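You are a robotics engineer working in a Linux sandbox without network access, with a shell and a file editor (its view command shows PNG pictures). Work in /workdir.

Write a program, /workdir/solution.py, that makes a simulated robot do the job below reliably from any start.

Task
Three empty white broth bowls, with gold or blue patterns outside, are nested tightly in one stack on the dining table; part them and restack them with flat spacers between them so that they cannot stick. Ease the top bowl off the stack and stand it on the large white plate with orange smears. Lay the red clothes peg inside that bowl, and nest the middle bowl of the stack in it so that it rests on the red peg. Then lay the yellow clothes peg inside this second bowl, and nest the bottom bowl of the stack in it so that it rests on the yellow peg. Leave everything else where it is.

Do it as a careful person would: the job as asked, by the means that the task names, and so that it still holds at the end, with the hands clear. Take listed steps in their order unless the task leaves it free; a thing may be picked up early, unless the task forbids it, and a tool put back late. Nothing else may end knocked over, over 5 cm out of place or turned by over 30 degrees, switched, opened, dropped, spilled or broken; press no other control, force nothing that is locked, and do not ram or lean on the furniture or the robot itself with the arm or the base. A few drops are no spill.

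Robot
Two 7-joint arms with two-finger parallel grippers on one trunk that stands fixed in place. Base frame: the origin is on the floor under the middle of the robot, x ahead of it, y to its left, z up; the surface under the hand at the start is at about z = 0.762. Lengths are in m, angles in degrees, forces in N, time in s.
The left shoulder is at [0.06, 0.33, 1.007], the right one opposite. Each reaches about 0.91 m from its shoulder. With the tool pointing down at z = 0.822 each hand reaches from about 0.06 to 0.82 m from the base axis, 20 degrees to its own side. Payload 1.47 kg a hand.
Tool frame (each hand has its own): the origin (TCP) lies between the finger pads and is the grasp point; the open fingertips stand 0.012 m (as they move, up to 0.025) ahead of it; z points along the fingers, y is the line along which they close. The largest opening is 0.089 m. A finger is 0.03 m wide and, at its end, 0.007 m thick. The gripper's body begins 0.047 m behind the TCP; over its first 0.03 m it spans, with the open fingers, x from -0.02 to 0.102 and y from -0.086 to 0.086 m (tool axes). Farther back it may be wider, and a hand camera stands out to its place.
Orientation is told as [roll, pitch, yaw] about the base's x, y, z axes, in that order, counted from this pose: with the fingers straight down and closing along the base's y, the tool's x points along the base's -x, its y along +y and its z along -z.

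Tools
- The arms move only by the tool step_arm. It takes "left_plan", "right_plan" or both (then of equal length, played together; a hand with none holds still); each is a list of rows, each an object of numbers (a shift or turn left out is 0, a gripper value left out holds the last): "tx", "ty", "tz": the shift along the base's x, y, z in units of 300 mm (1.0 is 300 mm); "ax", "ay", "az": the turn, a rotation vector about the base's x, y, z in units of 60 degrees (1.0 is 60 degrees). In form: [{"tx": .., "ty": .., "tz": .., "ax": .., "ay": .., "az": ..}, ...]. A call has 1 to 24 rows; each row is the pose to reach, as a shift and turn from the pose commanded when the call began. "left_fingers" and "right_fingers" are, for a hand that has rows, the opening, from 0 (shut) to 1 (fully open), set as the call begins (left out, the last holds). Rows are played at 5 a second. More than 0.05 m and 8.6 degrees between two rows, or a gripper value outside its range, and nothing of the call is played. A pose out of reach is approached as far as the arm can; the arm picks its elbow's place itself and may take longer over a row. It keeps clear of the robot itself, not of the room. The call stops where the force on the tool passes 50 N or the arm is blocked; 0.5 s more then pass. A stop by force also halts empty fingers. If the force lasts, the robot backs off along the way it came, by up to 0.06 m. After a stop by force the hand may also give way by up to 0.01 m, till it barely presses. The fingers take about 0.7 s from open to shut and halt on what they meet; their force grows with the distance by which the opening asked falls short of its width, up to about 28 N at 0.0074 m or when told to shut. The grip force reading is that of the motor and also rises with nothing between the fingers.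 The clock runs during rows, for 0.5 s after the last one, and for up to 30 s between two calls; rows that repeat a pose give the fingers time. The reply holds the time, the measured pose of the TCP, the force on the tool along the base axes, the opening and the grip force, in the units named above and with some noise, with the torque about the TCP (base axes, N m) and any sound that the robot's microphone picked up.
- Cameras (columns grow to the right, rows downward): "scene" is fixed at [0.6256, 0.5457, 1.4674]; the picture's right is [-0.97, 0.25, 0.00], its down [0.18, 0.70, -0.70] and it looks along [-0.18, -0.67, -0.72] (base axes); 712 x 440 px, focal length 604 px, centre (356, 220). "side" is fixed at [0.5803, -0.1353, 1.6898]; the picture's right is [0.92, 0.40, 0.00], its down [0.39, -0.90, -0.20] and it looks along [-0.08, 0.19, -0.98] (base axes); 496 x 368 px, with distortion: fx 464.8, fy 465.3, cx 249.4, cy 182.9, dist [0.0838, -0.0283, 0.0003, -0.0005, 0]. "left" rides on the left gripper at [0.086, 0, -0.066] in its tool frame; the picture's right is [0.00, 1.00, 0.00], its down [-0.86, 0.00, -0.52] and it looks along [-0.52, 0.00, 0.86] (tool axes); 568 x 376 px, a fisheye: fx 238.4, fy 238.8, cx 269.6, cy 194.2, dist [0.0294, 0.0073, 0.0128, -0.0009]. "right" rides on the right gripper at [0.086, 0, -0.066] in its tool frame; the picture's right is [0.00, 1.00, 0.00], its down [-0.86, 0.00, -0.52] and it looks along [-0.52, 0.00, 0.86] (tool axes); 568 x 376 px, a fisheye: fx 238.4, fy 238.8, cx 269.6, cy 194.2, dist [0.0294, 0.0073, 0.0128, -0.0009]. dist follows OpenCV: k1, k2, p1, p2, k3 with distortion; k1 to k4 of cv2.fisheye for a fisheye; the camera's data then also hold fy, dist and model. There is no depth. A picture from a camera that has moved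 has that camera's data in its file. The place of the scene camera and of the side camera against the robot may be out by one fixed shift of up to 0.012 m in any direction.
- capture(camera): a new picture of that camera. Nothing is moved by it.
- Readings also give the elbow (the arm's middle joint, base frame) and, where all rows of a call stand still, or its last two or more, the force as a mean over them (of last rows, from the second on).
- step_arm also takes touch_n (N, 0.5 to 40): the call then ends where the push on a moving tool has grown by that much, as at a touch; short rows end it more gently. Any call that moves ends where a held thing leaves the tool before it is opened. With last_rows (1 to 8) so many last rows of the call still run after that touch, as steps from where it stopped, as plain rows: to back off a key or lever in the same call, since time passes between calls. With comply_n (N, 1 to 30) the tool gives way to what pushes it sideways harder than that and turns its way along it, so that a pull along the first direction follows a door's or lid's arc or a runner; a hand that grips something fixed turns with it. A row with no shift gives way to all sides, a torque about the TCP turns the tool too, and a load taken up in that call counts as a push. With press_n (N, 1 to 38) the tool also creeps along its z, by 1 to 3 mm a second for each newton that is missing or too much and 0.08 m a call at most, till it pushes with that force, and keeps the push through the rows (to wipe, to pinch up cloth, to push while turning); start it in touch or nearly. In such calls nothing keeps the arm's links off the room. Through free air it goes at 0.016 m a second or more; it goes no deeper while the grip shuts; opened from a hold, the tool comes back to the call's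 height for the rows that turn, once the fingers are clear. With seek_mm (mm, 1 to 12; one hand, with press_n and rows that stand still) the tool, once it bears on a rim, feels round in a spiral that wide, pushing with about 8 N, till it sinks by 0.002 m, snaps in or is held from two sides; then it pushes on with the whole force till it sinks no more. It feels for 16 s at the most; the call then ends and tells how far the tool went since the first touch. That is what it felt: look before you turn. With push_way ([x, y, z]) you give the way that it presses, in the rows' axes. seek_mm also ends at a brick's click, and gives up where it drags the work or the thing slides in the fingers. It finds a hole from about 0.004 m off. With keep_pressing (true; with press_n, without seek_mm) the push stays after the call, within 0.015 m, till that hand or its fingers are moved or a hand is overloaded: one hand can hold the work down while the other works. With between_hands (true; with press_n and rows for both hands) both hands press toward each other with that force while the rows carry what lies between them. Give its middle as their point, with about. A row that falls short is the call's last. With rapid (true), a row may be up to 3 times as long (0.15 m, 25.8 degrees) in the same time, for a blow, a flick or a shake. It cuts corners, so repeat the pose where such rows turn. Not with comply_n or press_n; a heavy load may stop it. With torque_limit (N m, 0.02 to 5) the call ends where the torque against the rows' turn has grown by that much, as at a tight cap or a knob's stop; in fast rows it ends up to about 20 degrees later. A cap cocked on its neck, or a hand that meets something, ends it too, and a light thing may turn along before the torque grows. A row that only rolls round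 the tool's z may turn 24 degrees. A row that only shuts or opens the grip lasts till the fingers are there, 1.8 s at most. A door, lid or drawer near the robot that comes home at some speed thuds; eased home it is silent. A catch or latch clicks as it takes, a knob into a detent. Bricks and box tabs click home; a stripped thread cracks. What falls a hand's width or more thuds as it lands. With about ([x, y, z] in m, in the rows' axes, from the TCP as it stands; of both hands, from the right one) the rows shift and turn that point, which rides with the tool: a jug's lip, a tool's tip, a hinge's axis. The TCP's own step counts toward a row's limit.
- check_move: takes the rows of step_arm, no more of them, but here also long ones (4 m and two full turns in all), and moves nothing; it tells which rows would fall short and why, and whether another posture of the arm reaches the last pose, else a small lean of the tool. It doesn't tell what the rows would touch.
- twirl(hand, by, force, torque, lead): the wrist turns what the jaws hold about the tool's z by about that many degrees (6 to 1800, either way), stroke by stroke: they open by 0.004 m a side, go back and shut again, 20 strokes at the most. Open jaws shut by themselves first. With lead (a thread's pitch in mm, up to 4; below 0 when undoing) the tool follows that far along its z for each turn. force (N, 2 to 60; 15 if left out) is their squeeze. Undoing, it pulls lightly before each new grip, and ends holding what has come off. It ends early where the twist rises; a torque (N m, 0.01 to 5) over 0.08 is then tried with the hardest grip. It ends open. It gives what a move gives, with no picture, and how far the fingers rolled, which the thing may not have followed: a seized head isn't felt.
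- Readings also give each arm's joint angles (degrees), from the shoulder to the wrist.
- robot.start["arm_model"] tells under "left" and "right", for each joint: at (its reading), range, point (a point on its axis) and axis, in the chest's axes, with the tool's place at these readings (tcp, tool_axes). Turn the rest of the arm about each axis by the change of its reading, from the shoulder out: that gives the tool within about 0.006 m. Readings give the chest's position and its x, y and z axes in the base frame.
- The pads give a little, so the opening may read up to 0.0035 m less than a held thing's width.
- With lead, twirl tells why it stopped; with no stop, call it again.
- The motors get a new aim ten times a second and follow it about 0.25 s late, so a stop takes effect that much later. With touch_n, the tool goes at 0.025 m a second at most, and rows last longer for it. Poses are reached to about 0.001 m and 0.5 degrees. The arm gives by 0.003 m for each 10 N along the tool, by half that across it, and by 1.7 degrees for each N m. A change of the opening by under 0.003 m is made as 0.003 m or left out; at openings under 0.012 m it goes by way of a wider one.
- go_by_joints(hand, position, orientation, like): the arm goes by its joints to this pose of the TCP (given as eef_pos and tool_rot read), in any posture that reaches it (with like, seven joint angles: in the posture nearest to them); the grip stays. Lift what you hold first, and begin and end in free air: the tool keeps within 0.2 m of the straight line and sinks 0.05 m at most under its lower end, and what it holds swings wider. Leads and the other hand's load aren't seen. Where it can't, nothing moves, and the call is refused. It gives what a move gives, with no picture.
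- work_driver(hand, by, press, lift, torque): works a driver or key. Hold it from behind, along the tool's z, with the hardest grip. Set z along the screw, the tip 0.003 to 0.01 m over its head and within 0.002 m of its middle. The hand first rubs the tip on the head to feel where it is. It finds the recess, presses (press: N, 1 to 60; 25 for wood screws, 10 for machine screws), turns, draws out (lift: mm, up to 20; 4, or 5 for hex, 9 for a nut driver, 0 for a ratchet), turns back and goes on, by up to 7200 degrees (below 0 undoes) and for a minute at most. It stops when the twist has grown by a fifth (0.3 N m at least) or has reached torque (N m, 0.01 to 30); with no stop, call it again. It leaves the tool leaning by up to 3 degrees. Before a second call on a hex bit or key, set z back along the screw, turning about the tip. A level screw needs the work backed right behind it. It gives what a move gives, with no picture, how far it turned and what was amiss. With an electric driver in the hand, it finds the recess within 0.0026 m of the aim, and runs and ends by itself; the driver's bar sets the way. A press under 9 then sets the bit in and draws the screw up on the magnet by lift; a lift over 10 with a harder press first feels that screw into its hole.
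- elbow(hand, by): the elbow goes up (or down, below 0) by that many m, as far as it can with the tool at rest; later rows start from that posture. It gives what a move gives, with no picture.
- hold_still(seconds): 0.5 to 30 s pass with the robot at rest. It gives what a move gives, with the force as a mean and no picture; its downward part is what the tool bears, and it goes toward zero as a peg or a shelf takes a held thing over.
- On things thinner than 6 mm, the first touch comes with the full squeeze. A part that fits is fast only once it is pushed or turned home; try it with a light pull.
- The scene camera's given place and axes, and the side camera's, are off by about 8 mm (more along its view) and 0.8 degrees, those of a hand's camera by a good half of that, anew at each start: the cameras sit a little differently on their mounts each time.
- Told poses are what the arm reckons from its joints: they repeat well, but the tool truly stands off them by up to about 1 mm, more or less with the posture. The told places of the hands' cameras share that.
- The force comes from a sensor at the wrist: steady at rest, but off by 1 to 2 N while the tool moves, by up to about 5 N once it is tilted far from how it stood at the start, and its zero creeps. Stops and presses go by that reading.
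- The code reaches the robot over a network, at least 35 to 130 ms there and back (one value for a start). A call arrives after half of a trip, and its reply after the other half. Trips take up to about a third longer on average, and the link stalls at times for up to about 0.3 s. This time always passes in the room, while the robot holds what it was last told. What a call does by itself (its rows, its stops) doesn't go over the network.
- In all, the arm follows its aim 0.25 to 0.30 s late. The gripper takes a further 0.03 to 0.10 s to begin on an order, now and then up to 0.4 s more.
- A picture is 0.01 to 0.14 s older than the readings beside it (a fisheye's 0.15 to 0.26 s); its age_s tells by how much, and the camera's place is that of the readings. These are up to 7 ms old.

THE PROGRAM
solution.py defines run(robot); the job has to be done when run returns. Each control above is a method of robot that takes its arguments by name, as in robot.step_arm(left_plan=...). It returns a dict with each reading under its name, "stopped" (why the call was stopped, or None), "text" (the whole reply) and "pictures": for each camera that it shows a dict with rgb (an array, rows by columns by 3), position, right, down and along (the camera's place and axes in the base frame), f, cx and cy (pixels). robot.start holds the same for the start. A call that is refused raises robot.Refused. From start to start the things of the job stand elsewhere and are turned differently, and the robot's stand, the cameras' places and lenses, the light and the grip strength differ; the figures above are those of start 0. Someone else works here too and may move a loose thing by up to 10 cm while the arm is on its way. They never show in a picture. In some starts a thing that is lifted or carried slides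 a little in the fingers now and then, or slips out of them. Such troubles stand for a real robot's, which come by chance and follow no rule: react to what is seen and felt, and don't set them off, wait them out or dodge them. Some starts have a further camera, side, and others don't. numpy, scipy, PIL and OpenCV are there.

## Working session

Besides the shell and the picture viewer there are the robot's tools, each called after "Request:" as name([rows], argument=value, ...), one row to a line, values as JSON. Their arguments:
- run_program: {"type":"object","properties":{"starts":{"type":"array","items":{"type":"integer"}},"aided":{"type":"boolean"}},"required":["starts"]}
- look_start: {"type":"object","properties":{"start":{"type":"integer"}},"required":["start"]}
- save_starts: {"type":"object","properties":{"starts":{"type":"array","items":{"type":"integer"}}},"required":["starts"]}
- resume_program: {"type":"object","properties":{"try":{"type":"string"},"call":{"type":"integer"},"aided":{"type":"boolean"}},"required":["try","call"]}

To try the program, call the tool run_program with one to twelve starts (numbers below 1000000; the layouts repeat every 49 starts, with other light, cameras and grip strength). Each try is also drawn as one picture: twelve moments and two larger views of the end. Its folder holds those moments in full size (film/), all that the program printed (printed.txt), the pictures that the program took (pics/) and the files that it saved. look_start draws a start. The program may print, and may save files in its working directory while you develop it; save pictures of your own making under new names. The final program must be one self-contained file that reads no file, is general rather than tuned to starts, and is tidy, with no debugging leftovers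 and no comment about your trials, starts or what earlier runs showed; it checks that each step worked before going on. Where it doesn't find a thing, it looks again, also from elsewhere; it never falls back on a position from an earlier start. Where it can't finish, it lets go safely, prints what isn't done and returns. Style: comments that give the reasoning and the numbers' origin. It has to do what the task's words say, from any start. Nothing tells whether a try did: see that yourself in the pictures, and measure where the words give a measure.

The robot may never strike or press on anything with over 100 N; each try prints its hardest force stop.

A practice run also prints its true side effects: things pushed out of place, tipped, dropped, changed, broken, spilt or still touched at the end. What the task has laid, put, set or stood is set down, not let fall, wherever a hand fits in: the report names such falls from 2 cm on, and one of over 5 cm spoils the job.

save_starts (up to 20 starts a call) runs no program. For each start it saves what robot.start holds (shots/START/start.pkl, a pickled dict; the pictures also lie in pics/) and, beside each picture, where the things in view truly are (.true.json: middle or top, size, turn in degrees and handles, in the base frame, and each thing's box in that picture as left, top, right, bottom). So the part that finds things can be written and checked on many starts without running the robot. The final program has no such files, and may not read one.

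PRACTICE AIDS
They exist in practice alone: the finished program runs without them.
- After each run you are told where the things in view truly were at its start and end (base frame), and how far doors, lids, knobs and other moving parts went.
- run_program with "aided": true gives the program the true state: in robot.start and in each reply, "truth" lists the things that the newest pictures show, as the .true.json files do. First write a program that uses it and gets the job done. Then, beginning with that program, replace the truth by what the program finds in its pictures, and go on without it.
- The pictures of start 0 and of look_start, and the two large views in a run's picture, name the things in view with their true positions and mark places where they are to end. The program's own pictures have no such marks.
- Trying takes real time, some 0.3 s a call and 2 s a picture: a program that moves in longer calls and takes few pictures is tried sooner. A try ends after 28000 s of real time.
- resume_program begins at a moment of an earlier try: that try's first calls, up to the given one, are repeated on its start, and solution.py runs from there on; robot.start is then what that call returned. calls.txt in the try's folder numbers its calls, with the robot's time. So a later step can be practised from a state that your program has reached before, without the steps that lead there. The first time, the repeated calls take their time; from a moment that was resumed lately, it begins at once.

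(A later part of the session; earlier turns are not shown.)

View /tmp/v1043.png

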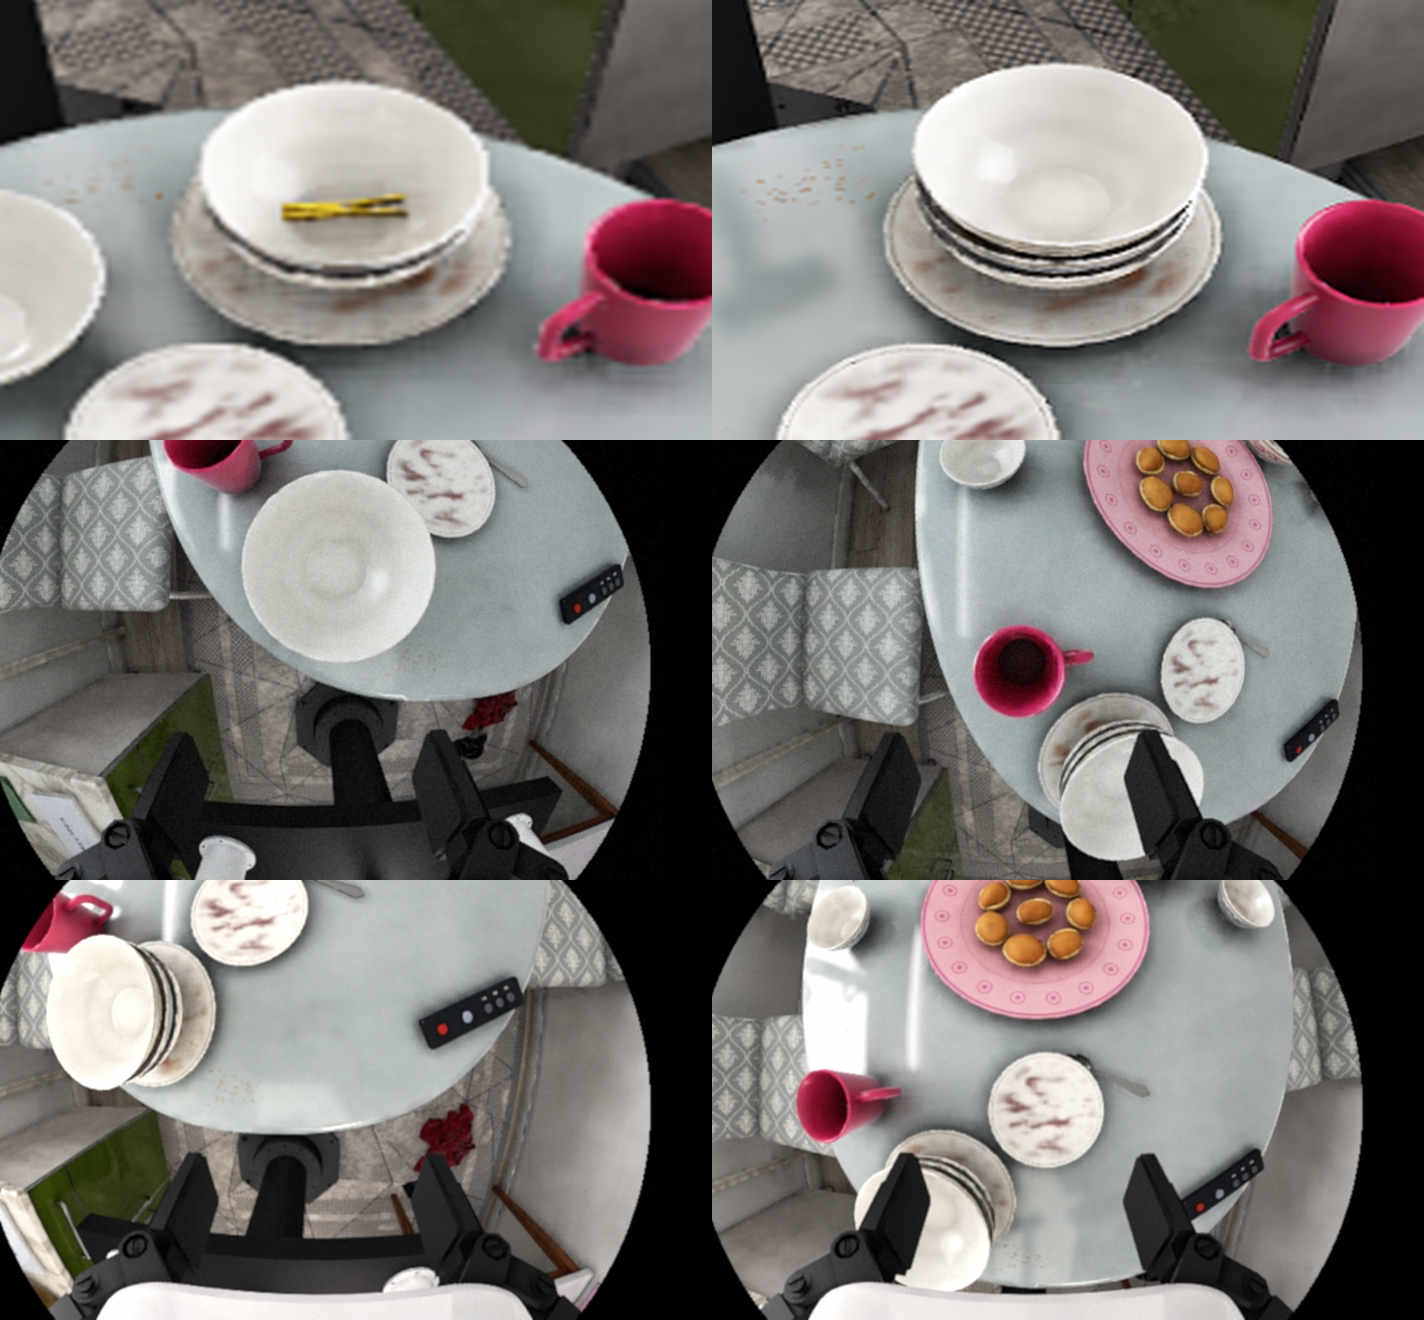

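Request:
run_program(starts=[1048,20417,31533,48210,57777,69004,123456,250001,377702,512348,733331,900017])

```text
start 1048: the program ran to its end; ended at 582 s after 340 calls; force stops 0; side effects: none; picture: runs/033_start1048/film.png
truly, at the start (base frame, m): broth bowl middle [0.59, -0.07, 0.821], turned -90.0 degrees; plate middle [0.61, 0.155, 0.771], turned -90.0 degrees; clothes peg middle [0.873, 0.296, 0.766], turned 169.0 degrees; broth bowl middle [0.59, -0.07, 0.81], turned -90.0 degrees; clothes peg middle [0.48, 0.06, 0.766], turned -90.0 degrees; broth bowl middle [0.59, -0.07, 0.798], turned -90.0 degrees; remote power button middle [0.586, -0.23, 0.781], slid to -0.0 (shut 0.0, open 0.002); remote channel button middle [0.605, -0.266, 0.781], slid to -0.0 (shut 0.0, open 0.002); remote number one button middle [0.62, -0.298, 0.781], slid to -0.0 (shut 0.0, open 0.002); remote control middle [0.615, -0.285, 0.77], turned 28.0 degrees; remote number two button middle [0.63, -0.317, 0.781], slid to -0.0 (shut 0.0, open 0.002); remote number three button middle [0.64, -0.335, 0.781], slid to -0.0 (shut 0.0, open 0.002); mug middle [0.753, 0.257, 0.815], turned -80.0 degrees; saucer middle [0.735, 0.015, 0.771], turned -90.0 degrees
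truly, at the end (base frame, m): broth bowl middle [0.61, 0.154, 0.802], turned -89.0 degrees; plate middle [0.61, 0.155, 0.771], turned -90.0 degrees; clothes peg middle [0.61, 0.154, 0.784], turned -109.0 degrees; broth bowl middle [0.611, 0.155, 0.825], turned -81.0 degrees; clothes peg middle [0.611, 0.154, 0.806], turned -99.0 degrees; broth bowl middle [0.612, 0.157, 0.847], turned -87.0 degrees; remote number one button middle [0.62, -0.298, 0.781], slid to -0.0 (shut 0.0, open 0.002); remote number two button middle [0.63, -0.317, 0.781], slid to -0.0 (shut 0.0, open 0.002); remote number three button middle [0.64, -0.335, 0.781], slid to -0.0 (shut 0.0, open 0.002); remote channel button middle [0.605, -0.266, 0.781], slid to -0.0 (shut 0.0, open 0.002); remote control middle [0.615, -0.285, 0.77], turned 28.0 degrees; remote power button middle [0.586, -0.23, 0.781], slid to -0.0 (shut 0.0, open 0.002); mug middle [0.753, 0.257, 0.815], turned -80.0 degrees
truly, parts that move: remote power button slides from 0 (shut) to 2 (open) mm: -0 at the start, -0 to -0 on the way, -0 at the end; remote channel button slides from 0 (shut) to 2 (open) mm: -0 at the start, -0 to -0 on the way, -0 at the end; remote number one button slides from 0 (shut) to 2 (open) mm: -0 at the start, -0 to -0 on the way, -0 at the end; remote number two button slides from 0 (shut) to 2 (open) mm: -0 at the start, -0 to -0 on the way, -0 at the end; remote number three button slides from 0 (shut) to 2 (open) mm: -0 at the start, -0 to -0 on the way, -0 at the end
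Done: the three bowls stand on the plate with a peg between each pair.

start 20417: the program ran to its end; ended at 510 s after 314 calls; force stops 0; side effects: none; picture: runs/033_start20417/film.png
truly, at the start (base frame, m): broth bowl middle [0.59, -0.07, 0.821], turned -90.0 degrees; plate middle [0.61, 0.155, 0.771], turned -90.0 degrees; clothes peg middle [0.609, 0.289, 0.766], turned 83.0 degrees; broth bowl middle [0.59, -0.07, 0.81], turned -90.0 degrees; clothes peg middle [0.48, 0.06, 0.766], turned -90.0 degrees; broth bowl middle [0.59, -0.07, 0.798], turned -90.0 degrees; remote power button middle [0.586, -0.23, 0.781], slid to -0.0 (shut 0.0, open 0.002); remote channel button middle [0.605, -0.266, 0.781], slid to -0.0 (shut 0.0, open 0.002); remote number one button middle [0.62, -0.298, 0.781], slid to -0.0 (shut 0.0, open 0.002); remote control middle [0.615, -0.285, 0.77], turned 28.0 degrees; remote number two button middle [0.63, -0.317, 0.781], slid to -0.0 (shut 0.0, open 0.002); remote number three button middle [0.639, -0.336, 0.781], slid to -0.0 (shut 0.0, open 0.002); mug middle [0.753, 0.257, 0.815], turned -80.0 degrees; saucer middle [0.735, 0.015, 0.771], turned -90.0 degrees; teaspoon middle [0.78, -0.069, 0.765], turned -20.0 degrees
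truly, at the end (base frame, m): broth bowl middle [0.611, 0.154, 0.802], turned -90.0 degrees; plate middle [0.61, 0.155, 0.771], turned -90.0 degrees; clothes peg middle [0.611, 0.153, 0.784], turned 112.0 degrees; broth bowl middle [0.612, 0.155, 0.825], turned -86.0 degrees; clothes peg middle [0.611, 0.154, 0.806], turned -79.0 degrees; broth bowl middle [0.613, 0.157, 0.847], turned -86.0 degrees; remote number one button middle [0.62, -0.298, 0.781], slid to -0.0 (shut 0.0, open 0.002); remote number two button middle [0.63, -0.317, 0.781], slid to -0.0 (shut 0.0, open 0.002); remote number three button middle [0.639, -0.336, 0.781], slid to -0.0 (shut 0.0, open 0.002); remote channel button middle [0.605, -0.266, 0.781], slid to -0.0 (shut 0.0, open 0.002); remote power button middle [0.586, -0.23, 0.781], slid to -0.0 (shut 0.0, open 0.002); remote control middle [0.615, -0.285, 0.77], turned 28.0 degrees; mug middle [0.753, 0.257, 0.815], turned -80.0 degrees
truly, parts that move: remote power button slides from 0 (shut) to 2 (open) mm: -0 at the start, -0 to -0 on the way, -0 at the end; remote channel button slides from 0 (shut) to 2 (open) mm: -0 at the start, -0 to -0 on the way, -0 at the end; remote number one button slides from 0 (shut) to 2 (open) mm: -0 at the start, -0 to -0 on the way, -0 at the end; remote number two button slides from 0 (shut) to 2 (open) mm: -0 at the start, -0 to -0 on the way, -0 at the end; remote number three button slides from 0 (shut) to 2 (open) mm: -0 at the start, -0 to -0 on the way, -0 at the end
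Done: the three bowls stand on the plate with a peg between each pair.

start 31533: the program ran to its end; ended at 585 s after 338 calls; force stops 0; side effects: none; picture: runs/033_start31533/film.png
truly, at the start (base frame, m): broth bowl middle [0.54, -0.12, 0.821], turned -90.0 degrees; plate middle [0.56, 0.105, 0.771], turned -90.0 degrees; clothes peg middle [0.796, 0.225, 0.766], turned 39.0 degrees; broth bowl middle [0.54, -0.12, 0.81], turned -90.0 degrees; clothes peg middle [0.43, 0.01, 0.766], turned -90.0 degrees; broth bowl middle [0.54, -0.12, 0.798], turned -90.0 degrees; remote power button middle [0.536, -0.28, 0.781], slid to -0.0 (shut 0.0, open 0.002); remote channel button middle [0.555, -0.316, 0.781], slid to -0.0 (shut 0.0, open 0.002); remote number one button middle [0.57, -0.348, 0.781], slid to -0.0 (shut 0.0, open 0.002); remote control middle [0.565, -0.335, 0.77], turned 28.0 degrees; remote number two button middle [0.58, -0.367, 0.781], slid to -0.0 (shut 0.0, open 0.002); remote number three button middle [0.589, -0.386, 0.781], slid to -0.0 (shut 0.0, open 0.002); teaspoon middle [0.73, -0.119, 0.765], turned -20.0 degrees; saucer middle [0.685, -0.035, 0.771], turned -90.0 degrees; mug middle [0.703, 0.207, 0.815], turned -80.0 degrees
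truly, at the end (base frame, m): broth bowl middle [0.561, 0.107, 0.802], turned -90.0 degrees; plate middle [0.56, 0.105, 0.771], turned -90.0 degrees; clothes peg middle [0.563, 0.105, 0.782], turned 18.0 degrees; broth bowl middle [0.562, 0.106, 0.823], turned -54.0 degrees; clothes peg middle [0.562, 0.108, 0.802], turned -126.0 degrees; broth bowl middle [0.56, 0.109, 0.843], turned -90.0 degrees; remote number one button middle [0.57, -0.348, 0.781], slid to -0.0 (shut 0.0, open 0.002); remote channel button middle [0.555, -0.316, 0.781], slid to -0.0 (shut 0.0, open 0.002); remote number two button middle [0.58, -0.367, 0.781], slid to -0.0 (shut 0.0, open 0.002); remote number three button middle [0.589, -0.386, 0.781], slid to -0.0 (shut 0.0, open 0.002); remote power button middle [0.536, -0.28, 0.781], slid to -0.0 (shut 0.0, open 0.002); remote control middle [0.565, -0.335, 0.77], turned 28.0 degrees; mug middle [0.703, 0.207, 0.815], turned -80.0 degrees
truly, parts that move: remote power button slides from 0 (shut) to 2 (open) mm: -0 at the start, -0 to -0 on the way, -0 at the end; remote channel button slides from 0 (shut) to 2 (open) mm: -0 at the start, -0 to -0 on the way, -0 at the end; remote number one button slides from 0 (shut) to 2 (open) mm: -0 at the start, -0 to -0 on the way, -0 at the end; remote number two button slides from 0 (shut) to 2 (open) mm: -0 at the start, -0 to -0 on the way, -0 at the end; remote number three button slides from 0 (shut) to 2 (open) mm: -0 at the start, -0 to -0 on the way, -0 at the end
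Done: the three bowls stand on the plate with a peg between each pair.

start 48210: the program ran to its end; ended at 643 s after 366 calls; force stops 0; side effects: none; picture: runs/033_start48210/film.png
truly, at the start (base frame, m): broth bowl middle [0.59, -0.12, 0.821], turned -90.0 degrees; plate middle [0.61, 0.105, 0.771], turned -90.0 degrees; clothes peg middle [0.88, 0.187, 0.766], turned 38.0 degrees; broth bowl middle [0.59, -0.12, 0.81], turned -90.0 degrees; clothes peg middle [0.471, -0.051, 0.766], turned 148.0 degrees; broth bowl middle [0.59, -0.12, 0.798], turned -90.0 degrees; remote power button middle [0.586, -0.28, 0.781], slid to -0.0 (shut 0.0, open 0.002); remote channel button middle [0.605, -0.316, 0.781], slid to -0.0 (shut 0.0, open 0.002); remote control middle [0.615, -0.335, 0.77], turned 28.0 degrees; remote number one button middle [0.62, -0.348, 0.781], slid to -0.0 (shut 0.0, open 0.002); remote number two button middle [0.63, -0.367, 0.781], slid to -0.0 (shut 0.0, open 0.002); mug middle [0.753, 0.207, 0.815], turned -80.0 degrees; remote number three button middle [0.639, -0.386, 0.781], slid to -0.0 (shut 0.0, open 0.002); saucer middle [0.735, -0.035, 0.771], turned -90.0 degrees; teaspoon middle [0.78, -0.119, 0.765], turned -20.0 degrees
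truly, at the end (base frame, m): broth bowl middle [0.613, 0.104, 0.802], turned -91.0 degrees; plate middle [0.61, 0.105, 0.771], turned -90.0 degrees; clothes peg middle [0.614, 0.101, 0.782], turned 34.0 degrees; broth bowl middle [0.614, 0.103, 0.823], turned -91.0 degrees; clothes peg middle [0.615, 0.106, 0.803], turned 50.0 degrees; broth bowl middle [0.612, 0.107, 0.844], turned -91.0 degrees; remote channel button middle [0.605, -0.316, 0.781], slid to -0.0 (shut 0.0, open 0.002); remote number one button middle [0.62, -0.348, 0.781], slid to -0.0 (shut 0.0, open 0.002); remote power button middle [0.586, -0.28, 0.781], slid to -0.0 (shut 0.0, open 0.002); remote number two button middle [0.63, -0.367, 0.781], slid to -0.0 (shut 0.0, open 0.002); remote number three button middle [0.639, -0.386, 0.781], slid to -0.0 (shut 0.0, open 0.002); remote control middle [0.615, -0.335, 0.77], turned 28.0 degrees; mug middle [0.753, 0.207, 0.815], turned -80.0 degrees
truly, parts that move: remote power button slides from 0 (shut) to 2 (open) mm: -0 at the start, -0 to -0 on the way, -0 at the end; remote channel button slides from 0 (shut) to 2 (open) mm: -0 at the start, -0 to -0 on the way, -0 at the end; remote number one button slides from 0 (shut) to 2 (open) mm: -0 at the start, -0 to -0 on the way, -0 at the end; remote number two button slides from 0 (shut) to 2 (open) mm: -0 at the start, -0 to -0 on the way, -0 at the end; remote number three button slides from 0 (shut) to 2 (open) mm: -0 at the start, -0 to -0 on the way, -0 at the end
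Done: the three bowls stand on the plate with a peg between each pair.

start 57777: the program ran to its end; ended at 695 s after 430 calls; force stops 0; side effects: none; picture: runs/033_start57777/film.png
truly, at the start (base frame, m): broth bowl middle [0.59, -0.12, 0.821], turned -90.0 degrees; plate middle [0.61, 0.105, 0.771], turned -90.0 degrees; clothes peg middle [0.75, 0.1, 0.766], turned -90.0 degrees; broth bowl middle [0.59, -0.12, 0.81], turned -90.0 degrees; clothes peg middle [0.486, -0.023, 0.766], turned 0.0 degrees; broth bowl middle [0.59, -0.12, 0.798], turned -90.0 degrees; remote power button middle [0.586, -0.28, 0.781], slid to -0.0 (shut 0.0, open 0.002); remote channel button middle [0.605, -0.316, 0.781], slid to -0.0 (shut 0.0, open 0.002); remote number one button middle [0.62, -0.348, 0.781], slid to -0.0 (shut 0.0, open 0.002); remote control middle [0.615, -0.335, 0.77], turned 28.0 degrees; remote number two button middle [0.63, -0.367, 0.781], slid to -0.0 (shut 0.0, open 0.002); remote number three button middle [0.639, -0.386, 0.781], slid to -0.0 (shut 0.0, open 0.002)
truly, at the end (base frame, m): broth bowl middle [0.613, 0.103, 0.802], turned -90.0 degrees; plate middle [0.61, 0.105, 0.771], turned -90.0 degrees; clothes peg middle [0.613, 0.103, 0.783], turned -90.0 degrees; broth bowl middle [0.613, 0.103, 0.824], turned -131.0 degrees; clothes peg middle [0.613, 0.104, 0.806], turned -1.0 degrees; broth bowl middle [0.616, 0.103, 0.846], turned -129.0 degrees; remote channel button middle [0.605, -0.316, 0.781], slid to -0.0 (shut 0.0, open 0.002); remote number one button middle [0.62, -0.348, 0.781], slid to -0.0 (shut 0.0, open 0.002); remote power button middle [0.586, -0.28, 0.781], slid to -0.0 (shut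 0.0, open 0.002); remote number two button middle [0.63, -0.367, 0.781], slid to -0.0 (shut 0.0, open 0.002); remote number three button middle [0.639, -0.386, 0.781], slid to -0.0 (shut 0.0, open 0.002); remote control middle [0.615, -0.335, 0.77], turned 28.0 degrees; mug middle [0.753, 0.207, 0.815], turned -80.0 degrees
truly, parts that move: remote power button slides from 0 (shut) to 2 (open) mm: -0 at the start, -0 to -0 on the way, -0 at the end; remote channel button slides from 0 (shut) to 2 (open) mm: -0 at the start, -0 to -0 on the way, -0 at the end; remote number one button slides from 0 (shut) to 2 (open) mm: -0 at the start, -0 to -0 on the way, -0 at the end; remote number two button slides from 0 (shut) to 2 (open) mm: -0 at the start, -0 to -0 on the way, -0 at the end; remote number three button slides from 0 (shut) to 2 (open) mm: -0 at the start, -0 to -0 on the way, -0 at the end
While trying to stand the top bowl on the plate: the bowl slid in the fingers.
While trying to stand the top bowl on the plate: the bowl slid in the fingers.
While trying to stand the top bowl on the plate: the bowl slid in the fingers.
Done: the three bowls stand on the plate with a peg between each pair.

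start 69004: the program ran to its end; ended at 537 s after 316 calls; force stops 0; side effects: none; picture: runs/033_start69004/film.png
truly, at the start (base frame, m): broth bowl middle [0.59, -0.12, 0.821], turned -90.0 degrees; plate middle [0.61, 0.105, 0.771], turned -90.0 degrees; clothes peg middle [0.781, 0.088, 0.766], turned -157.0 degrees; broth bowl middle [0.59, -0.12, 0.81], turned -90.0 degrees; clothes peg middle [0.47, -0.033, 0.766], turned 134.0 degrees; broth bowl middle [0.59, -0.12, 0.798], turned -90.0 degrees; remote power button middle [0.586, -0.28, 0.781], slid to -0.0 (shut 0.0, open 0.002); remote channel button middle [0.605, -0.316, 0.781], slid to -0.0 (shut 0.0, open 0.002); mug middle [0.753, 0.207, 0.815], turned -80.0 degrees; remote number one button middle [0.62, -0.348, 0.781], slid to -0.0 (shut 0.0, open 0.002); remote control middle [0.615, -0.335, 0.77], turned 28.0 degrees; remote number two button middle [0.63, -0.367, 0.781], slid to -0.0 (shut 0.0, open 0.002); remote number three button middle [0.639, -0.386, 0.781], slid to -0.0 (shut 0.0, open 0.002); saucer middle [0.735, -0.035, 0.771], turned -90.0 degrees
truly, at the end (base frame, m): broth bowl middle [0.611, 0.104, 0.802], turned -90.0 degrees; plate middle [0.61, 0.105, 0.771], turned -90.0 degrees; clothes peg middle [0.611, 0.101, 0.782], turned 162.0 degrees; broth bowl middle [0.611, 0.103, 0.823], turned -89.0 degrees; clothes peg middle [0.611, 0.104, 0.802], turned 127.0 degrees; broth bowl middle [0.613, 0.108, 0.843], turned -92.0 degrees; remote channel button middle [0.605, -0.316, 0.781], slid to -0.0 (shut 0.0, open 0.002); remote number one button middle [0.62, -0.348, 0.781], slid to -0.0 (shut 0.0, open 0.002); remote power button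 middle [0.586, -0.28, 0.781], slid to -0.0 (shut 0.0, open 0.002); remote number two button middle [0.63, -0.367, 0.781], slid to -0.0 (shut 0.0, open 0.002); remote number three button middle [0.639, -0.386, 0.781], slid to -0.0 (shut 0.0, open 0.002); remote control middle [0.615, -0.335, 0.77], turned 28.0 degrees; mug middle [0.753, 0.207, 0.815], turned -80.0 degrees
truly, parts that move: remote power button slides from 0 (shut) to 2 (open) mm: -0 at the start, -0 to -0 on the way, -0 at the end; remote channel button slides from 0 (shut) to 2 (open) mm: -0 at the start, -0 to -0 on the way, -0 at the end; remote number one button slides from 0 (shut) to 2 (open) mm: -0 at the start, -0 to -0 on the way, -0 at the end; remote number two button slides from 0 (shut) to 2 (open) mm: -0 at the start, -0 to -0 on the way, -0 at the end; remote number three button slides from 0 (shut) to 2 (open) mm: -0 at the start, -0 to -0 on the way, -0 at the end
Done: the three bowls stand on the plate with a peg between each pair.

start 123456: the program ran to its end; ended at 736 s after 384 calls; force stops 0; side effects: none; picture: runs/033_start123456/film.png
truly, at the start (base frame, m): broth bowl middle [0.59, -0.12, 0.821], turned -90.0 degrees; plate middle [0.61, 0.105, 0.771], turned -90.0 degrees; clothes peg middle [0.862, 0.172, 0.766], turned 86.0 degrees; broth bowl middle [0.59, -0.12, 0.81], turned -90.0 degrees; clothes peg middle [0.471, -0.045, 0.766], turned 177.0 degrees; broth bowl middle [0.59, -0.12, 0.798], turned -90.0 degrees; remote power button middle [0.586, -0.28, 0.781], slid to -0.0 (shut 0.0, open 0.002); remote channel button middle [0.605, -0.316, 0.781], slid to -0.0 (shut 0.0, open 0.002); remote control middle [0.615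, -0.335, 0.77], turned 28.0 degrees; remote number one button middle [0.62, -0.348, 0.781], slid to -0.0 (shut 0.0, open 0.002); remote number two button middle [0.63, -0.367, 0.781], slid to -0.0 (shut 0.0, open 0.002); mug middle [0.753, 0.207, 0.815], turned -80.0 degrees; remote number three button middle [0.639, -0.386, 0.781], slid to -0.0 (shut 0.0, open 0.002); saucer middle [0.735, -0.035, 0.771], turned -90.0 degrees; teaspoon middle [0.78, -0.119, 0.765], turned -20.0 degrees
truly, at the end (base frame, m): broth bowl middle [0.612, 0.104, 0.802], turned -91.0 degrees; plate middle [0.61, 0.105, 0.771], turned -90.0 degrees; clothes peg middle [0.612, 0.103, 0.784], turned 96.0 degrees; broth bowl middle [0.614, 0.105, 0.825], turned -92.0 degrees; clothes peg middle [0.613, 0.101, 0.805], turned -177.0 degrees; broth bowl middle [0.614, 0.11, 0.848], turned -91.0 degrees; remote channel button middle [0.605, -0.316, 0.781], slid to -0.0 (shut 0.0, open 0.002); remote number one button middle [0.62, -0.348, 0.781], slid to -0.0 (shut 0.0, open 0.002); remote power button middle [0.586, -0.28, 0.781], slid to -0.0 (shut 0.0, open 0.002); remote number two button middle [0.63, -0.367, 0.781], slid to -0.0 (shut 0.0, open 0.002); remote number three button middle [0.639, -0.386, 0.781], slid to -0.0 (shut 0.0, open 0.002); remote control middle [0.615, -0.335, 0.77], turned 28.0 degrees; mug middle [0.753, 0.207, 0.815], turned -80.0 degrees
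truly, parts that move: remote power button slides from 0 (shut) to 2 (open) mm: -0 at the start, -0 to -0 on the way, -0 at the end; remote channel button slides from 0 (shut) to 2 (open) mm: -0 at the start, -0 to -0 on the way, -0 at the end; remote number one button slides from 0 (shut) to 2 (open) mm: -0 at the start, -0 to -0 on the way, -0 at the end; remote number two button slides from 0 (shut) to 2 (open) mm: -0 at the start, -0 to -0 on the way, -0 at the end; remote number three button slides from 0 (shut) to 2 (open) mm: -0 at the start, -0 to -0 on the way, -0 at the end
Done: the three bowls stand on the plate with a peg between each pair.

start 250001: the program ran to its end; ended at 451 s after 280 calls; force stops 0; side effects: none; picture: runs/033_start250001/film.png
truly, at the start (base frame, m): broth bowl middle [0.54, -0.12, 0.821], turned -90.0 degrees; plate middle [0.56, 0.105, 0.771], turned -90.0 degrees; clothes peg middle [0.721, 0.091, 0.766], turned -129.0 degrees; broth bowl middle [0.54, -0.12, 0.81], turned -90.0 degrees; clothes peg middle [0.434, 0.053, 0.766], turned -9.0 degrees; broth bowl middle [0.54, -0.12, 0.798], turned -90.0 degrees; remote power button middle [0.536, -0.28, 0.781], slid to -0.0 (shut 0.0, open 0.002); remote channel button middle [0.555, -0.316, 0.781], slid to -0.0 (shut 0.0, open 0.002); remote control middle [0.565, -0.335, 0.77], turned 28.0 degrees; remote number one button middle [0.57, -0.348, 0.781], slid to -0.0 (shut 0.0, open 0.002); remote number two button middle [0.58, -0.367, 0.781], slid to -0.0 (shut 0.0, open 0.002); remote number three button middle [0.589, -0.386, 0.781], slid to -0.0 (shut 0.0, open 0.002); mug middle [0.703, 0.207, 0.815], turned -80.0 degrees; saucer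 middle [0.685, -0.035, 0.771], turned -90.0 degrees; teaspoon middle [0.73, -0.119, 0.765], turned -20.0 degrees
truly, at the end (base frame, m): broth bowl middle [0.562, 0.106, 0.802], turned -94.0 degrees; plate middle [0.56, 0.105, 0.771], turned -90.0 degrees; clothes peg middle [0.562, 0.105, 0.783], turned -130.0 degrees; broth bowl middle [0.563, 0.108, 0.824], turned -93.0 degrees; clothes peg middle [0.564, 0.104, 0.804], turned -23.0 degrees; broth bowl middle [0.565, 0.105, 0.845], turned -93.0 degrees; remote number one button middle [0.57, -0.348, 0.781], slid to -0.0 (shut 0.0, open 0.002); remote channel button middle [0.555, -0.316, 0.781], slid to -0.0 (shut 0.0, open 0.002); remote number two button middle [0.58, -0.367, 0.781], slid to -0.0 (shut 0.0, open 0.002); remote number three button middle [0.589, -0.386, 0.781], slid to -0.0 (shut 0.0, open 0.002); remote power button middle [0.536, -0.28, 0.781], slid to -0.0 (shut 0.0, open 0.002); remote control middle [0.565, -0.335, 0.77], turned 28.0 degrees; mug middle [0.703, 0.207, 0.815], turned -80.0 degrees
truly, parts that move: remote power button slides from 0 (shut) to 2 (open) mm: -0 at the start, -0 to -0 on the way, -0 at the end; remote channel button slides from 0 (shut) to 2 (open) mm: -0 at the start, -0 to -0 on the way, -0 at the end; remote number one button slides from 0 (shut) to 2 (open) mm: -0 at the start, -0 to -0 on the way, -0 at the end; remote number two button slides from 0 (shut) to 2 (open) mm: -0 at the start, -0 to -0 on the way, -0 at the end; remote number three button slides from 0 (shut) to 2 (open) mm: -0 at the start, -0 to -0 on the way, -0 at the end
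Done: the three bowls stand on the plate with a peg between each pair.

start 377702: the program ran to its end; ended at 658 s after 366 calls; force stops 0; side effects: none; picture: runs/033_start377702/film.png
truly, at the start (base frame, m): broth bowl middle [0.59, -0.07, 0.821], turned -90.0 degrees; plate middle [0.61, 0.155, 0.771], turned -90.0 degrees; clothes peg middle [0.874, 0.262, 0.766], turned -155.0 degrees; broth bowl middle [0.59, -0.07, 0.81], turned -90.0 degrees; clothes peg middle [0.48, 0.06, 0.766], turned -90.0 degrees; broth bowl middle [0.59, -0.07, 0.798], turned -90.0 degrees; remote power button middle [0.586, -0.23, 0.781], slid to -0.0 (shut 0.0, open 0.002); remote channel button middle [0.605, -0.266, 0.781], slid to -0.0 (shut 0.0, open 0.002); remote control middle [0.615, -0.285, 0.77], turned 28.0 degrees; remote number one button middle [0.62, -0.298, 0.781], slid to -0.0 (shut 0.0, open 0.002); remote number two button middle [0.63, -0.317, 0.781], slid to -0.0 (shut 0.0, open 0.002); remote number three button middle [0.64, -0.335, 0.781], slid to -0.0 (shut 0.0, open 0.002); saucer middle [0.735, 0.015, 0.771], turned -90.0 degrees; mug middle [0.753, 0.257, 0.815], turned -80.0 degrees; teaspoon middle [0.78, -0.069, 0.765], turned -20.0 degrees
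truly, at the end (base frame, m): broth bowl middle [0.612, 0.153, 0.802], turned -91.0 degrees; plate middle [0.61, 0.155, 0.771], turned -90.0 degrees; clothes peg middle [0.611, 0.152, 0.784], turned -99.0 degrees; broth bowl middle [0.614, 0.154, 0.824], turned -91.0 degrees; clothes peg middle [0.614, 0.155, 0.806], turned -93.0 degrees; broth bowl middle [0.615, 0.155, 0.846], turned -91.0 degrees; remote number one button middle [0.62, -0.298, 0.781], slid to -0.0 (shut 0.0, open 0.002); remote number two button middle [0.63, -0.317, 0.781], slid to -0.0 (shut 0.0, open 0.002); remote number three button middle [0.64, -0.335, 0.781], slid to -0.0 (shut 0.0, open 0.002); remote channel button middle [0.605, -0.266, 0.781], slid to -0.0 (shut 0.0, open 0.002); remote control middle [0.615, -0.285, 0.77], turned 28.0 degrees; mug middle [0.753, 0.257, 0.815], turned -80.0 degrees
truly, parts that move: remote power button slides from 0 (shut) to 2 (open) mm: -0 at the start, -0 to -0 on the way, -0 at the end; remote channel button slides from 0 (shut) to 2 (open) mm: -0 at the start, -0 to -0 on the way, -0 at the end; remote number one button slides from 0 (shut) to 2 (open) mm: -0 at the start, -0 to -0 on the way, -0 at the end; remote number two button slides from 0 (shut) to 2 (open) mm: -0 at the start, -0 to -0 on the way, -0 at the end; remote number three button slides from 0 (shut) to 2 (open) mm: -0 at the start, -0 to -0 on the way, -0 at the end
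Done: the three bowls stand on the plate with a peg between each pair.

start 512348: the program ran to its end; ended at 777 s after 417 calls; force stops 0; side effects: none; picture: runs/033_start512348/film.png
truly, at the start (base frame, m): broth bowl middle [0.59, -0.12, 0.821], turned -90.0 degrees; plate middle [0.61, 0.105, 0.771], turned -90.0 degrees; clothes peg middle [0.921, 0.188, 0.766], turned -32.0 degrees; broth bowl middle [0.59, -0.12, 0.81], turned -90.0 degrees; clothes peg middle [0.48, 0.01, 0.766], turned -90.0 degrees; broth bowl middle [0.59, -0.12, 0.798], turned -90.0 degrees; remote power button middle [0.586, -0.28, 0.781], slid to -0.0 (shut 0.0, open 0.002); remote channel button middle [0.605, -0.316, 0.781], slid to -0.0 (shut 0.0, open 0.002); remote number one button middle [0.62, -0.348, 0.781], slid to -0.0 (shut 0.0, open 0.002); remote control middle [0.615, -0.335, 0.77], turned 28.0 degrees; remote number two button middle [0.63, -0.367, 0.781], slid to -0.0 (shut 0.0, open 0.002); remote number three button middle [0.639, -0.386, 0.781], slid to -0.0 (shut 0.0, open 0.002); mug middle [0.753, 0.207, 0.815], turned -80.0 degrees; saucer middle [0.735, -0.035, 0.771], turned -90.0 degrees
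truly, at the end (base frame, m): broth bowl middle [0.61, 0.104, 0.802], turned -93.0 degrees; plate middle [0.61, 0.105, 0.771], turned -90.0 degrees; clothes peg middle [0.609, 0.104, 0.784], turned -75.0 degrees; broth bowl middle [0.611, 0.105, 0.824], turned -88.0 degrees; clothes peg middle [0.612, 0.106, 0.806], turned -96.0 degrees; broth bowl middle [0.613, 0.103, 0.847], turned -82.0 degrees; remote channel button middle [0.605, -0.316, 0.781], slid to -0.0 (shut 0.0, open 0.002); remote number one button middle [0.62, -0.348, 0.781], slid to -0.0 (shut 0.0, open 0.002); remote number two button middle [0.63, -0.367, 0.781], slid to -0.0 (shut 0.0, open 0.002); remote number three button middle [0.639, -0.386, 0.781], slid to -0.0 (shut 0.0, open 0.002); remote control middle [0.615, -0.335, 0.77], turned 28.0 degrees; mug middle [0.753, 0.207, 0.815], turned -80.0 degrees
truly, parts that move: remote power button slides from 0 (shut) to 2 (open) mm: -0 at the start, -0 to -0 on the way, -0 at the end; remote channel button slides from 0 (shut) to 2 (open) mm: -0 at the start, -0 to -0 on the way, -0 at the end; remote number one button slides from 0 (shut) to 2 (open) mm: -0 at the start, -0 to -0 on the way, -0 at the end; remote number two button slides from 0 (shut) to 2 (open) mm: -0 at the start, -0 to -0 on the way, -0 at the end; remote number three button slides from 0 (shut) to 2 (open) mm: -0 at the start, -0 to -0 on the way, -0 at the end
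Done: the three bowls stand on the plate with a peg between each pair.

start 733331: the program ran to its end; ended at 666 s after 364 calls; force stops 0; side effects: none; picture: runs/033_start733331/film.png
truly, at the start (base frame, m): broth bowl middle [0.59, -0.12, 0.821], turned -90.0 degrees; plate middle [0.61, 0.105, 0.771], turned -90.0 degrees; clothes peg middle [0.854, 0.19, 0.766], turned -9.0 degrees; broth bowl middle [0.59, -0.12, 0.81], turned -90.0 degrees; clothes peg middle [0.483, 0.043, 0.766], turned -172.0 degrees; broth bowl middle [0.59, -0.12, 0.798], turned -90.0 degrees; mug middle [0.753, 0.207, 0.815], turned -80.0 degrees; remote power button middle [0.586, -0.28, 0.781], slid to -0.0 (shut 0.0, open 0.002); remote channel button middle [0.605, -0.316, 0.781], slid to -0.0 (shut 0.0, open 0.002); remote control middle [0.615, -0.335, 0.77], turned 28.0 degrees
truly, at the end (base frame, m): broth bowl middle [0.614, 0.106, 0.802], turned -95.0 degrees; plate middle [0.61, 0.105, 0.771], turned -90.0 degrees; clothes peg middle [0.616, 0.103, 0.782], turned 29.0 degrees; broth bowl middle [0.615, 0.105, 0.823], turned -95.0 degrees; clothes peg middle [0.615, 0.106, 0.803], turned 179.0 degrees; broth bowl middle [0.614, 0.109, 0.844], turned -95.0 degrees; remote channel button middle [0.605, -0.316, 0.781], slid to -0.0 (shut 0.0, open 0.002); remote number one button middle [0.62, -0.348, 0.781], slid to -0.0 (shut 0.0, open 0.002); remote power button middle [0.586, -0.28, 0.781], slid to -0.0 (shut 0.0, open 0.002); remote number two button middle [0.63, -0.367, 0.781], slid to -0.0 (shut 0.0, open 0.002); remote number three button middle [0.639, -0.386, 0.781], slid to -0.0 (shut 0.0, open 0.002); remote control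 middle [0.615, -0.335, 0.77], turned 28.0 degrees; mug middle [0.753, 0.207, 0.815], turned -80.0 degrees
truly, parts that move: remote power button slides from 0 (shut) to 2 (open) mm: -0 at the start, -0 to -0 on the way, -0 at the end; remote channel button slides from 0 (shut) to 2 (open) mm: -0 at the start, -0 to -0 on the way, -0 at the end; remote number one button slides from 0 (shut) to 2 (open) mm: -0 at the start, -0 to -0 on the way, -0 at the end; remote number two button slides from 0 (shut) to 2 (open) mm: -0 at the start, -0 to -0 on the way, -0 at the end; remote number three button slides from 0 (shut) to 2 (open) mm: -0 at the start, -0 to -0 on the way, -0 at the end
Done: the three bowls stand on the plate with a peg between each pair.

start 900017: the program ran to its end; ended at 447 s after 277 calls; force stops 0; side effects: none; picture: runs/033_start900017/film.png
truly, at the start (base frame, m): broth bowl middle [0.59, -0.12, 0.821], turned -90.0 degrees; plate middle [0.61, 0.105, 0.771], turned -90.0 degrees; clothes peg middle [0.764, 0.092, 0.766], turned -34.0 degrees; broth bowl middle [0.59, -0.12, 0.81], turned -90.0 degrees; clothes peg middle [0.476, 0.039, 0.766], turned -25.0 degrees; broth bowl middle [0.59, -0.12, 0.798], turned -90.0 degrees; remote power button middle [0.586, -0.28, 0.781], slid to -0.0 (shut 0.0, open 0.002); remote channel button middle [0.605, -0.316, 0.781], slid to -0.0 (shut 0.0, open 0.002); remote control middle [0.615, -0.335, 0.77], turned 28.0 degrees; remote number one button middle [0.62, -0.348, 0.781], slid to -0.0 (shut 0.0, open 0.002); remote number two button middle [0.63, -0.367, 0.781], slid to -0.0 (shut 0.0, open 0.002); remote number three button middle [0.639, -0.386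, 0.781], slid to -0.0 (shut 0.0, open 0.002); saucer middle [0.735, -0.035, 0.771], turned -90.0 degrees; teaspoon middle [0.78, -0.119, 0.765], turned -20.0 degrees
truly, at the end (base frame, m): broth bowl middle [0.611, 0.104, 0.802], turned -91.0 degrees; plate middle [0.61, 0.105, 0.771], turned -90.0 degrees; clothes peg middle [0.609, 0.101, 0.783], turned -67.0 degrees; broth bowl middle [0.611, 0.105, 0.824], turned -91.0 degrees; clothes peg middle [0.611, 0.106, 0.804], turned -39.0 degrees; broth bowl middle [0.615, 0.105, 0.845], turned -92.0 degrees; remote channel button middle [0.605, -0.316, 0.781], slid to -0.0 (shut 0.0, open 0.002); remote number one button middle [0.62, -0.348, 0.781], slid to -0.0 (shut 0.0, open 0.002); remote power button middle [0.586, -0.28, 0.781], slid to -0.0 (shut 0.0, open 0.002); remote number two button middle [0.63, -0.367, 0.781], slid to -0.0 (shut 0.0, open 0.002); remote number three button middle [0.639, -0.386, 0.781], slid to -0.0 (shut 0.0, open 0.002); remote control middle [0.615, -0.335, 0.77], turned 28.0 degrees; mug middle [0.753, 0.207, 0.815], turned -80.0 degrees
truly, parts that move: remote power button slides from 0 (shut) to 2 (open) mm: -0 at the start, -0 to -0 on the way, -0 at the end; remote channel button slides from 0 (shut) to 2 (open) mm: -0 at the start, -0 to -0 on the way, -0 at the end; remote number one button slides from 0 (shut) to 2 (open) mm: -0 at the start, -0 to -0 on the way, -0 at the end; remote number two button slides from 0 (shut) to 2 (open) mm: -0 at the start, -0 to -0 on the way, -0 at the end; remote number three button slides from 0 (shut) to 2 (open) mm: -0 at the start, -0 to -0 on the way, -0 at the end
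Done: the three bowls stand on the plate with a peg between each pair.
```

```bash
cd /workdir && grep -n -i -E "trial|\btries\b|earlier|showed|debug|TODO|truth|open\(|pickle|imwrite|np\.save|start [0-9]|practice|\bruns?\b" solution.py | cut -c1-190; echo ---; sed -n 1,110p solution.py
```

```text
454:        """Pixels of points on an edge that runs `along`, and the edge's outward normals in the picture."""
499:        def misfit(trial):
500:            off = np.sum((camera.corrected(trial).project(points) - found) * normals, 1)
501:            return np.r_[off[size > 8] / 0.4, trial[:3] / 0.006, trial[3:] / 0.006]
651:    def ring_at(trial):
652:        return Ring(guess.centre + trial[:3], turn([*trial[3:5], 0]) @ guess.axis)
694:        trials = random.normal(size=(3000, 7)) * share * [0.15, 0.15, 0.15, 0.002, 0.002, 0.002, 0.012]
695:        trials[0] = 0
696:        rotations = turn(trials[:, :3])
697:        centres = pinch + rotations @ (best.centre - pinch) + trials[:, 3:6] + trials[:, 6:] * along
1894:def run(robot):
---
"""Part three nested bowls and restack them on the plate with a clothes peg between each pair.

Everything is found with the two hand cameras. Each grasp is picked from many
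candidates by reach and by clearance from what stands round it, and each step
is checked by sight, grip width and wrist force before the next one begins.
Lengths are in m and forces in N; angles are in radians unless marked.
"""
import heapq
from collections import namedtuple
from contextlib import suppress
from dataclasses import dataclass, field, replace
from functools import lru_cache

import cv2
import numpy as np
from scipy.ndimage import distance_transform_edt, gaussian_filter, map_coordinates
from scipy.optimize import least_squares
from scipy.spatial.transform import Rotation

HANDS = ("left", "right")
UP = np.array([0.0, 0.0, 1.0])
DOWNWARD = np.diag([-1.0, 1.0, -1.0])   # tool axes at roll = pitch = yaw = 0
TABLE = 0.762                           # height of the table top, as given

# Sizes of the things, as measured on them.
BOWL_R, BOWL_H = 0.080, 0.073
BOWL_WALL = ((0.0, 0.004), (0.031, 0.004), (0.042, 0.011), (0.051, 0.020), (0.062, 0.034),
             (0.071, 0.051), (0.0765, 0.069))   # (radius, height) of the wall's middle
SLOPE = np.radians(20)                  # of the wall near the rim, from the vertical
BOWL_THICK = 0.008                      # as the fingers read it at a rib; the flats between the ribs read 0.003
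RIBS = np.radians(36)                   # the wall has ten sides; bowls nest deepest rib in rib
BOWL_WEIGHT = 2.75                      # as the wrist reads it
NESTED = 0.011                          # rim to rim, bowl in bowl
TWISTED = 0.021                         # rim to rim with the ribs of one on the flats of the other
SPACED = 0.022                          # rim to rim with a peg between
LEVEL, ASKEW = np.radians([3, 8])       # tilts: what a fit can't tell from level, and what is no longer seated
OVERLAP = 0.12                          # of two bowls whose middles are nearer, one lies on the other
PLATE_R, PLATE_H, PLATE_FLOOR = 0.100, 0.019, 0.004
MUG_R, MUG_FOOT, MUG_H = 0.043, 0.036, 0.105
MUG_HANDLE = 0.080                      # the handle's reach from the mug's axis
PEG_L, PEG_W, PEG_H = 0.072, 0.014, 0.009
LOW_H = 0.022                           # saucer, platter rim, spoon and remote control

# The gripper, as given.
JAW_MAX = 0.089
FINGER_HALF, FINGER_THICK = 0.015, 0.0075

# The part of the base frame that is searched and mapped, in square cells: what the hands can work on.
AREA_X, AREA_Y, CELL = (0.20, 1.04), (-0.50, 0.56), 0.002
FAR = 0.07                              # more than the largest sphere of the arm plus an ample clearance


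class Trouble(Exception):
    """A step can't be done, or didn't work."""


def unit(v):
    v = np.asarray(v, float)
    return v / np.maximum(np.linalg.norm(v, axis=-1, keepdims=True), 1e-12)


def level(angle):
    """The horizontal unit vector with that heading."""
    angle = np.asarray(angle, float)
    return np.stack([np.cos(angle), np.sin(angle), np.zeros_like(angle)], -1)


def wrapped(angle, period=2 * np.pi):
    return (angle + period / 2) % period - period / 2


def turn(vector):
    return Rotation.from_rotvec(vector).as_matrix()


def turn_between(start, end):
    """The rotation vector, in base axes, that takes the axes `start` to the axes `end`."""
    return Rotation.from_matrix(end @ np.swapaxes(start, -1, -2)).as_rotvec()


def swing(a, b):
    """The smallest rotation that takes the unit vector a to the unit vector b."""
    axis = np.cross(a, b)
    return turn(unit(axis) * np.arctan2(np.linalg.norm(axis), a @ b))


def tool_axes(heading, lean=0.0, roll=0.0):
    """Tool axes with the camera on the `heading` side, the fingers leaning toward that side
    by `lean`, and rolled about the tool's x by `roll`."""
    angles = np.stack(np.broadcast_arrays(np.asarray(heading) + np.pi, lean, roll), -1)
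    return Rotation.from_euler("ZYX", angles).as_matrix() @ DOWNWARD


def combinations(*values):
    return [g.ravel() for g in np.meshgrid(*values, indexing="ij")]


def gap(a, b):
    """Horizontal distance."""
    return np.linalg.norm(np.asarray(a)[..., :2] - np.asarray(b)[..., :2], axis=-1)


def line_gap(points, origin, heading, begin, end):
    """Horizontal distance from a stretch of the line through `origin` with that heading."""
    along = np.clip((points - origin) @ level(heading), begin, end)
    return gap(points, origin + along[..., None] * level(heading))


def area_points(z, step=CELL, margin=0.0):
    x, y = np.meshgrid(*(np.arange(low - margin, high + margin, step) for low, high in (AREA_X, AREA_Y)), indexing="ij")
```

View /workdir/runs/033_start57777/film.png

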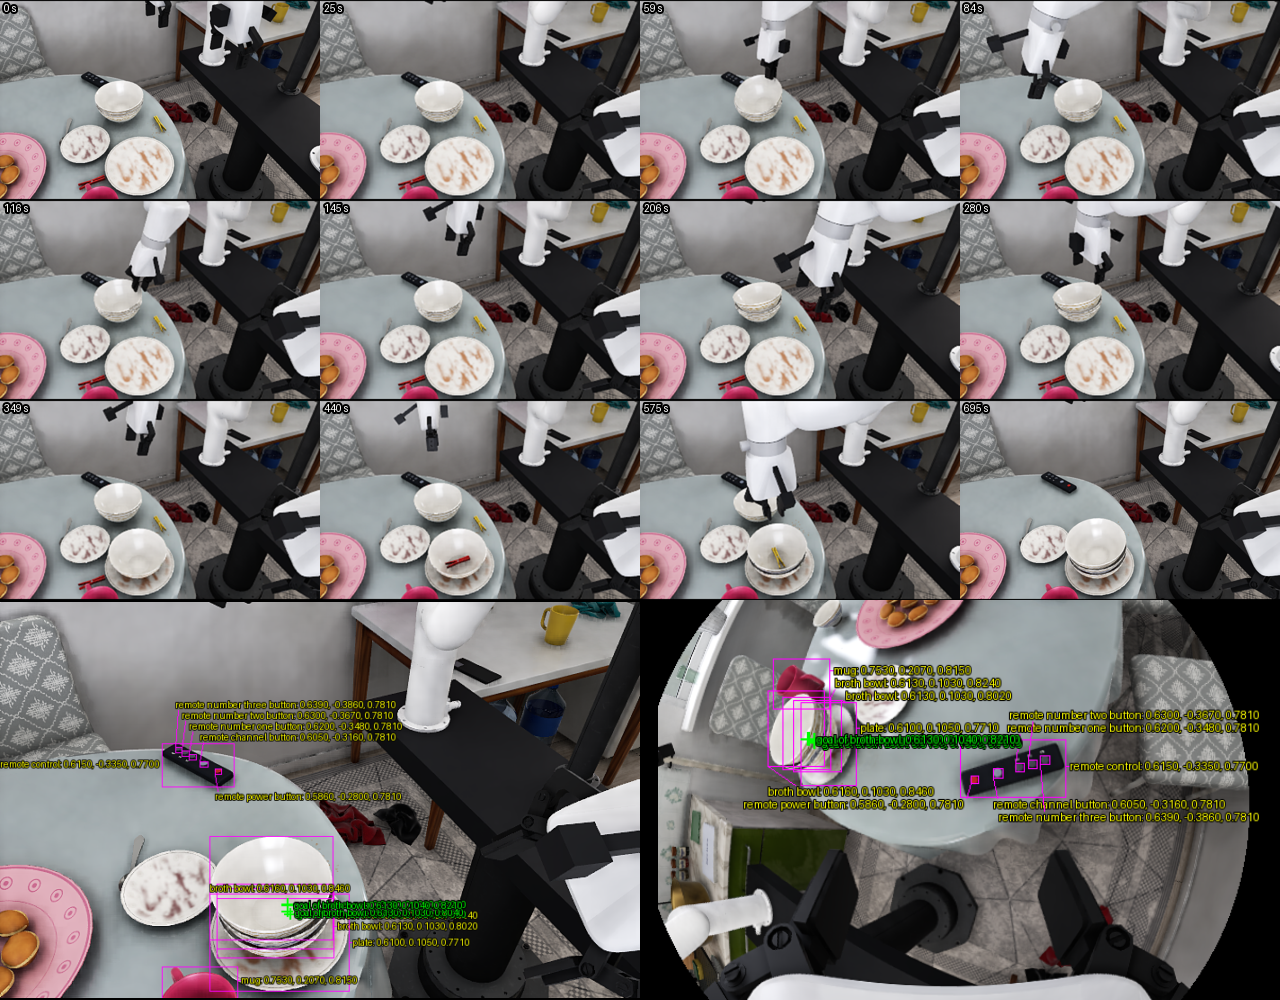

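```bash
cd /workdir && grep -n "slid in the fingers\|slipped out\|^def \|^class \|    def " src/f_job.py | head -80; sed -n '/^def run/,$p' solution.py
```

```text
13:def other_hand(hand):
17:def kind_of(rim):
21:def nested_count(rim):
26:def stack_rim(centre, count):
30:def seat_on(plate, under):
35:def is_seated(rim, plate, under):
43:class Job:
47:    def __init__(self, robot):
62:    def advance(self):
78:    def due(self, views, insist):
110:    def sort_bowls(self, scene):
146:    def hover(self, plan):
154:    def move_bowl(self, scene, rim, under):
181:    def holds(self, hand):
184:    def check_bowl(self, hand, rim):
192:    def take_bowl(self, scene, plan, rim):
204:            raise Trouble("the bowl slipped out of the fingers")
211:    def pinch_rib(self, scene, plan, rim):
239:    def deepen_hold(self, hand, scene, nest):
254:                raise Trouble("the bowl slid in the fingers")
258:    def regrip(self, hand, deeper, lift):
267:    def held_rim(self, hand, view=None):
268:        """Where the held bowl's rim is now; it may have slid in the fingers since it was last seen."""
270:            raise Trouble("the bowl slipped out of the fingers")
283:    def set_bowl(self, hand, scene, seat, rib, under, strict=True):
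303:                raise Trouble("the bowl slipped out of the fingers")
314:    def poise(self, hand, rim, seat, room, height):
325:    def check_seat(self, hand, scene, under, held, view):
337:    def carry(self, hand, scene, plan, load, step):
347:                raise Trouble("the load slipped out of the fingers")
352:    def move_peg(self, scene, colour, peg, bowl):
373:    def feel_down(self, plan, height, deeper=0.005):
383:    def slide_peg(self, plan, slide):
387:    def take_peg(self, plan):
400:    def lay_peg(self, scene, plan, load, colour, bowl):
419:            raise Trouble("the peg slipped out of the fingers")
424:    def let_go(self):
431:def run(robot):
def run(robot):
    job, mishaps = Job(robot), 0
    for _ in range(ROUNDS):
        try:
            if not job.advance():
                print("Done: the three bowls stand on the plate with a peg between each pair.")
                return
            mishaps = 0
        except (Trouble, robot.Refused, ValueError, cv2.error) as trouble:  # the last two: pictures that show nothing
            print(f"While trying to {STEPS[job.step]}: {trouble}.")
            job.let_go()
            mishaps += 1
            if mishaps == PATIENCE:
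                break
    print("Not done: " + "; ".join(STEPS[job.step:]) + ".")
    for hand in HANDS:
        with suppress(Trouble, robot.Refused):
            job.eyes.withdraw(hand)
```

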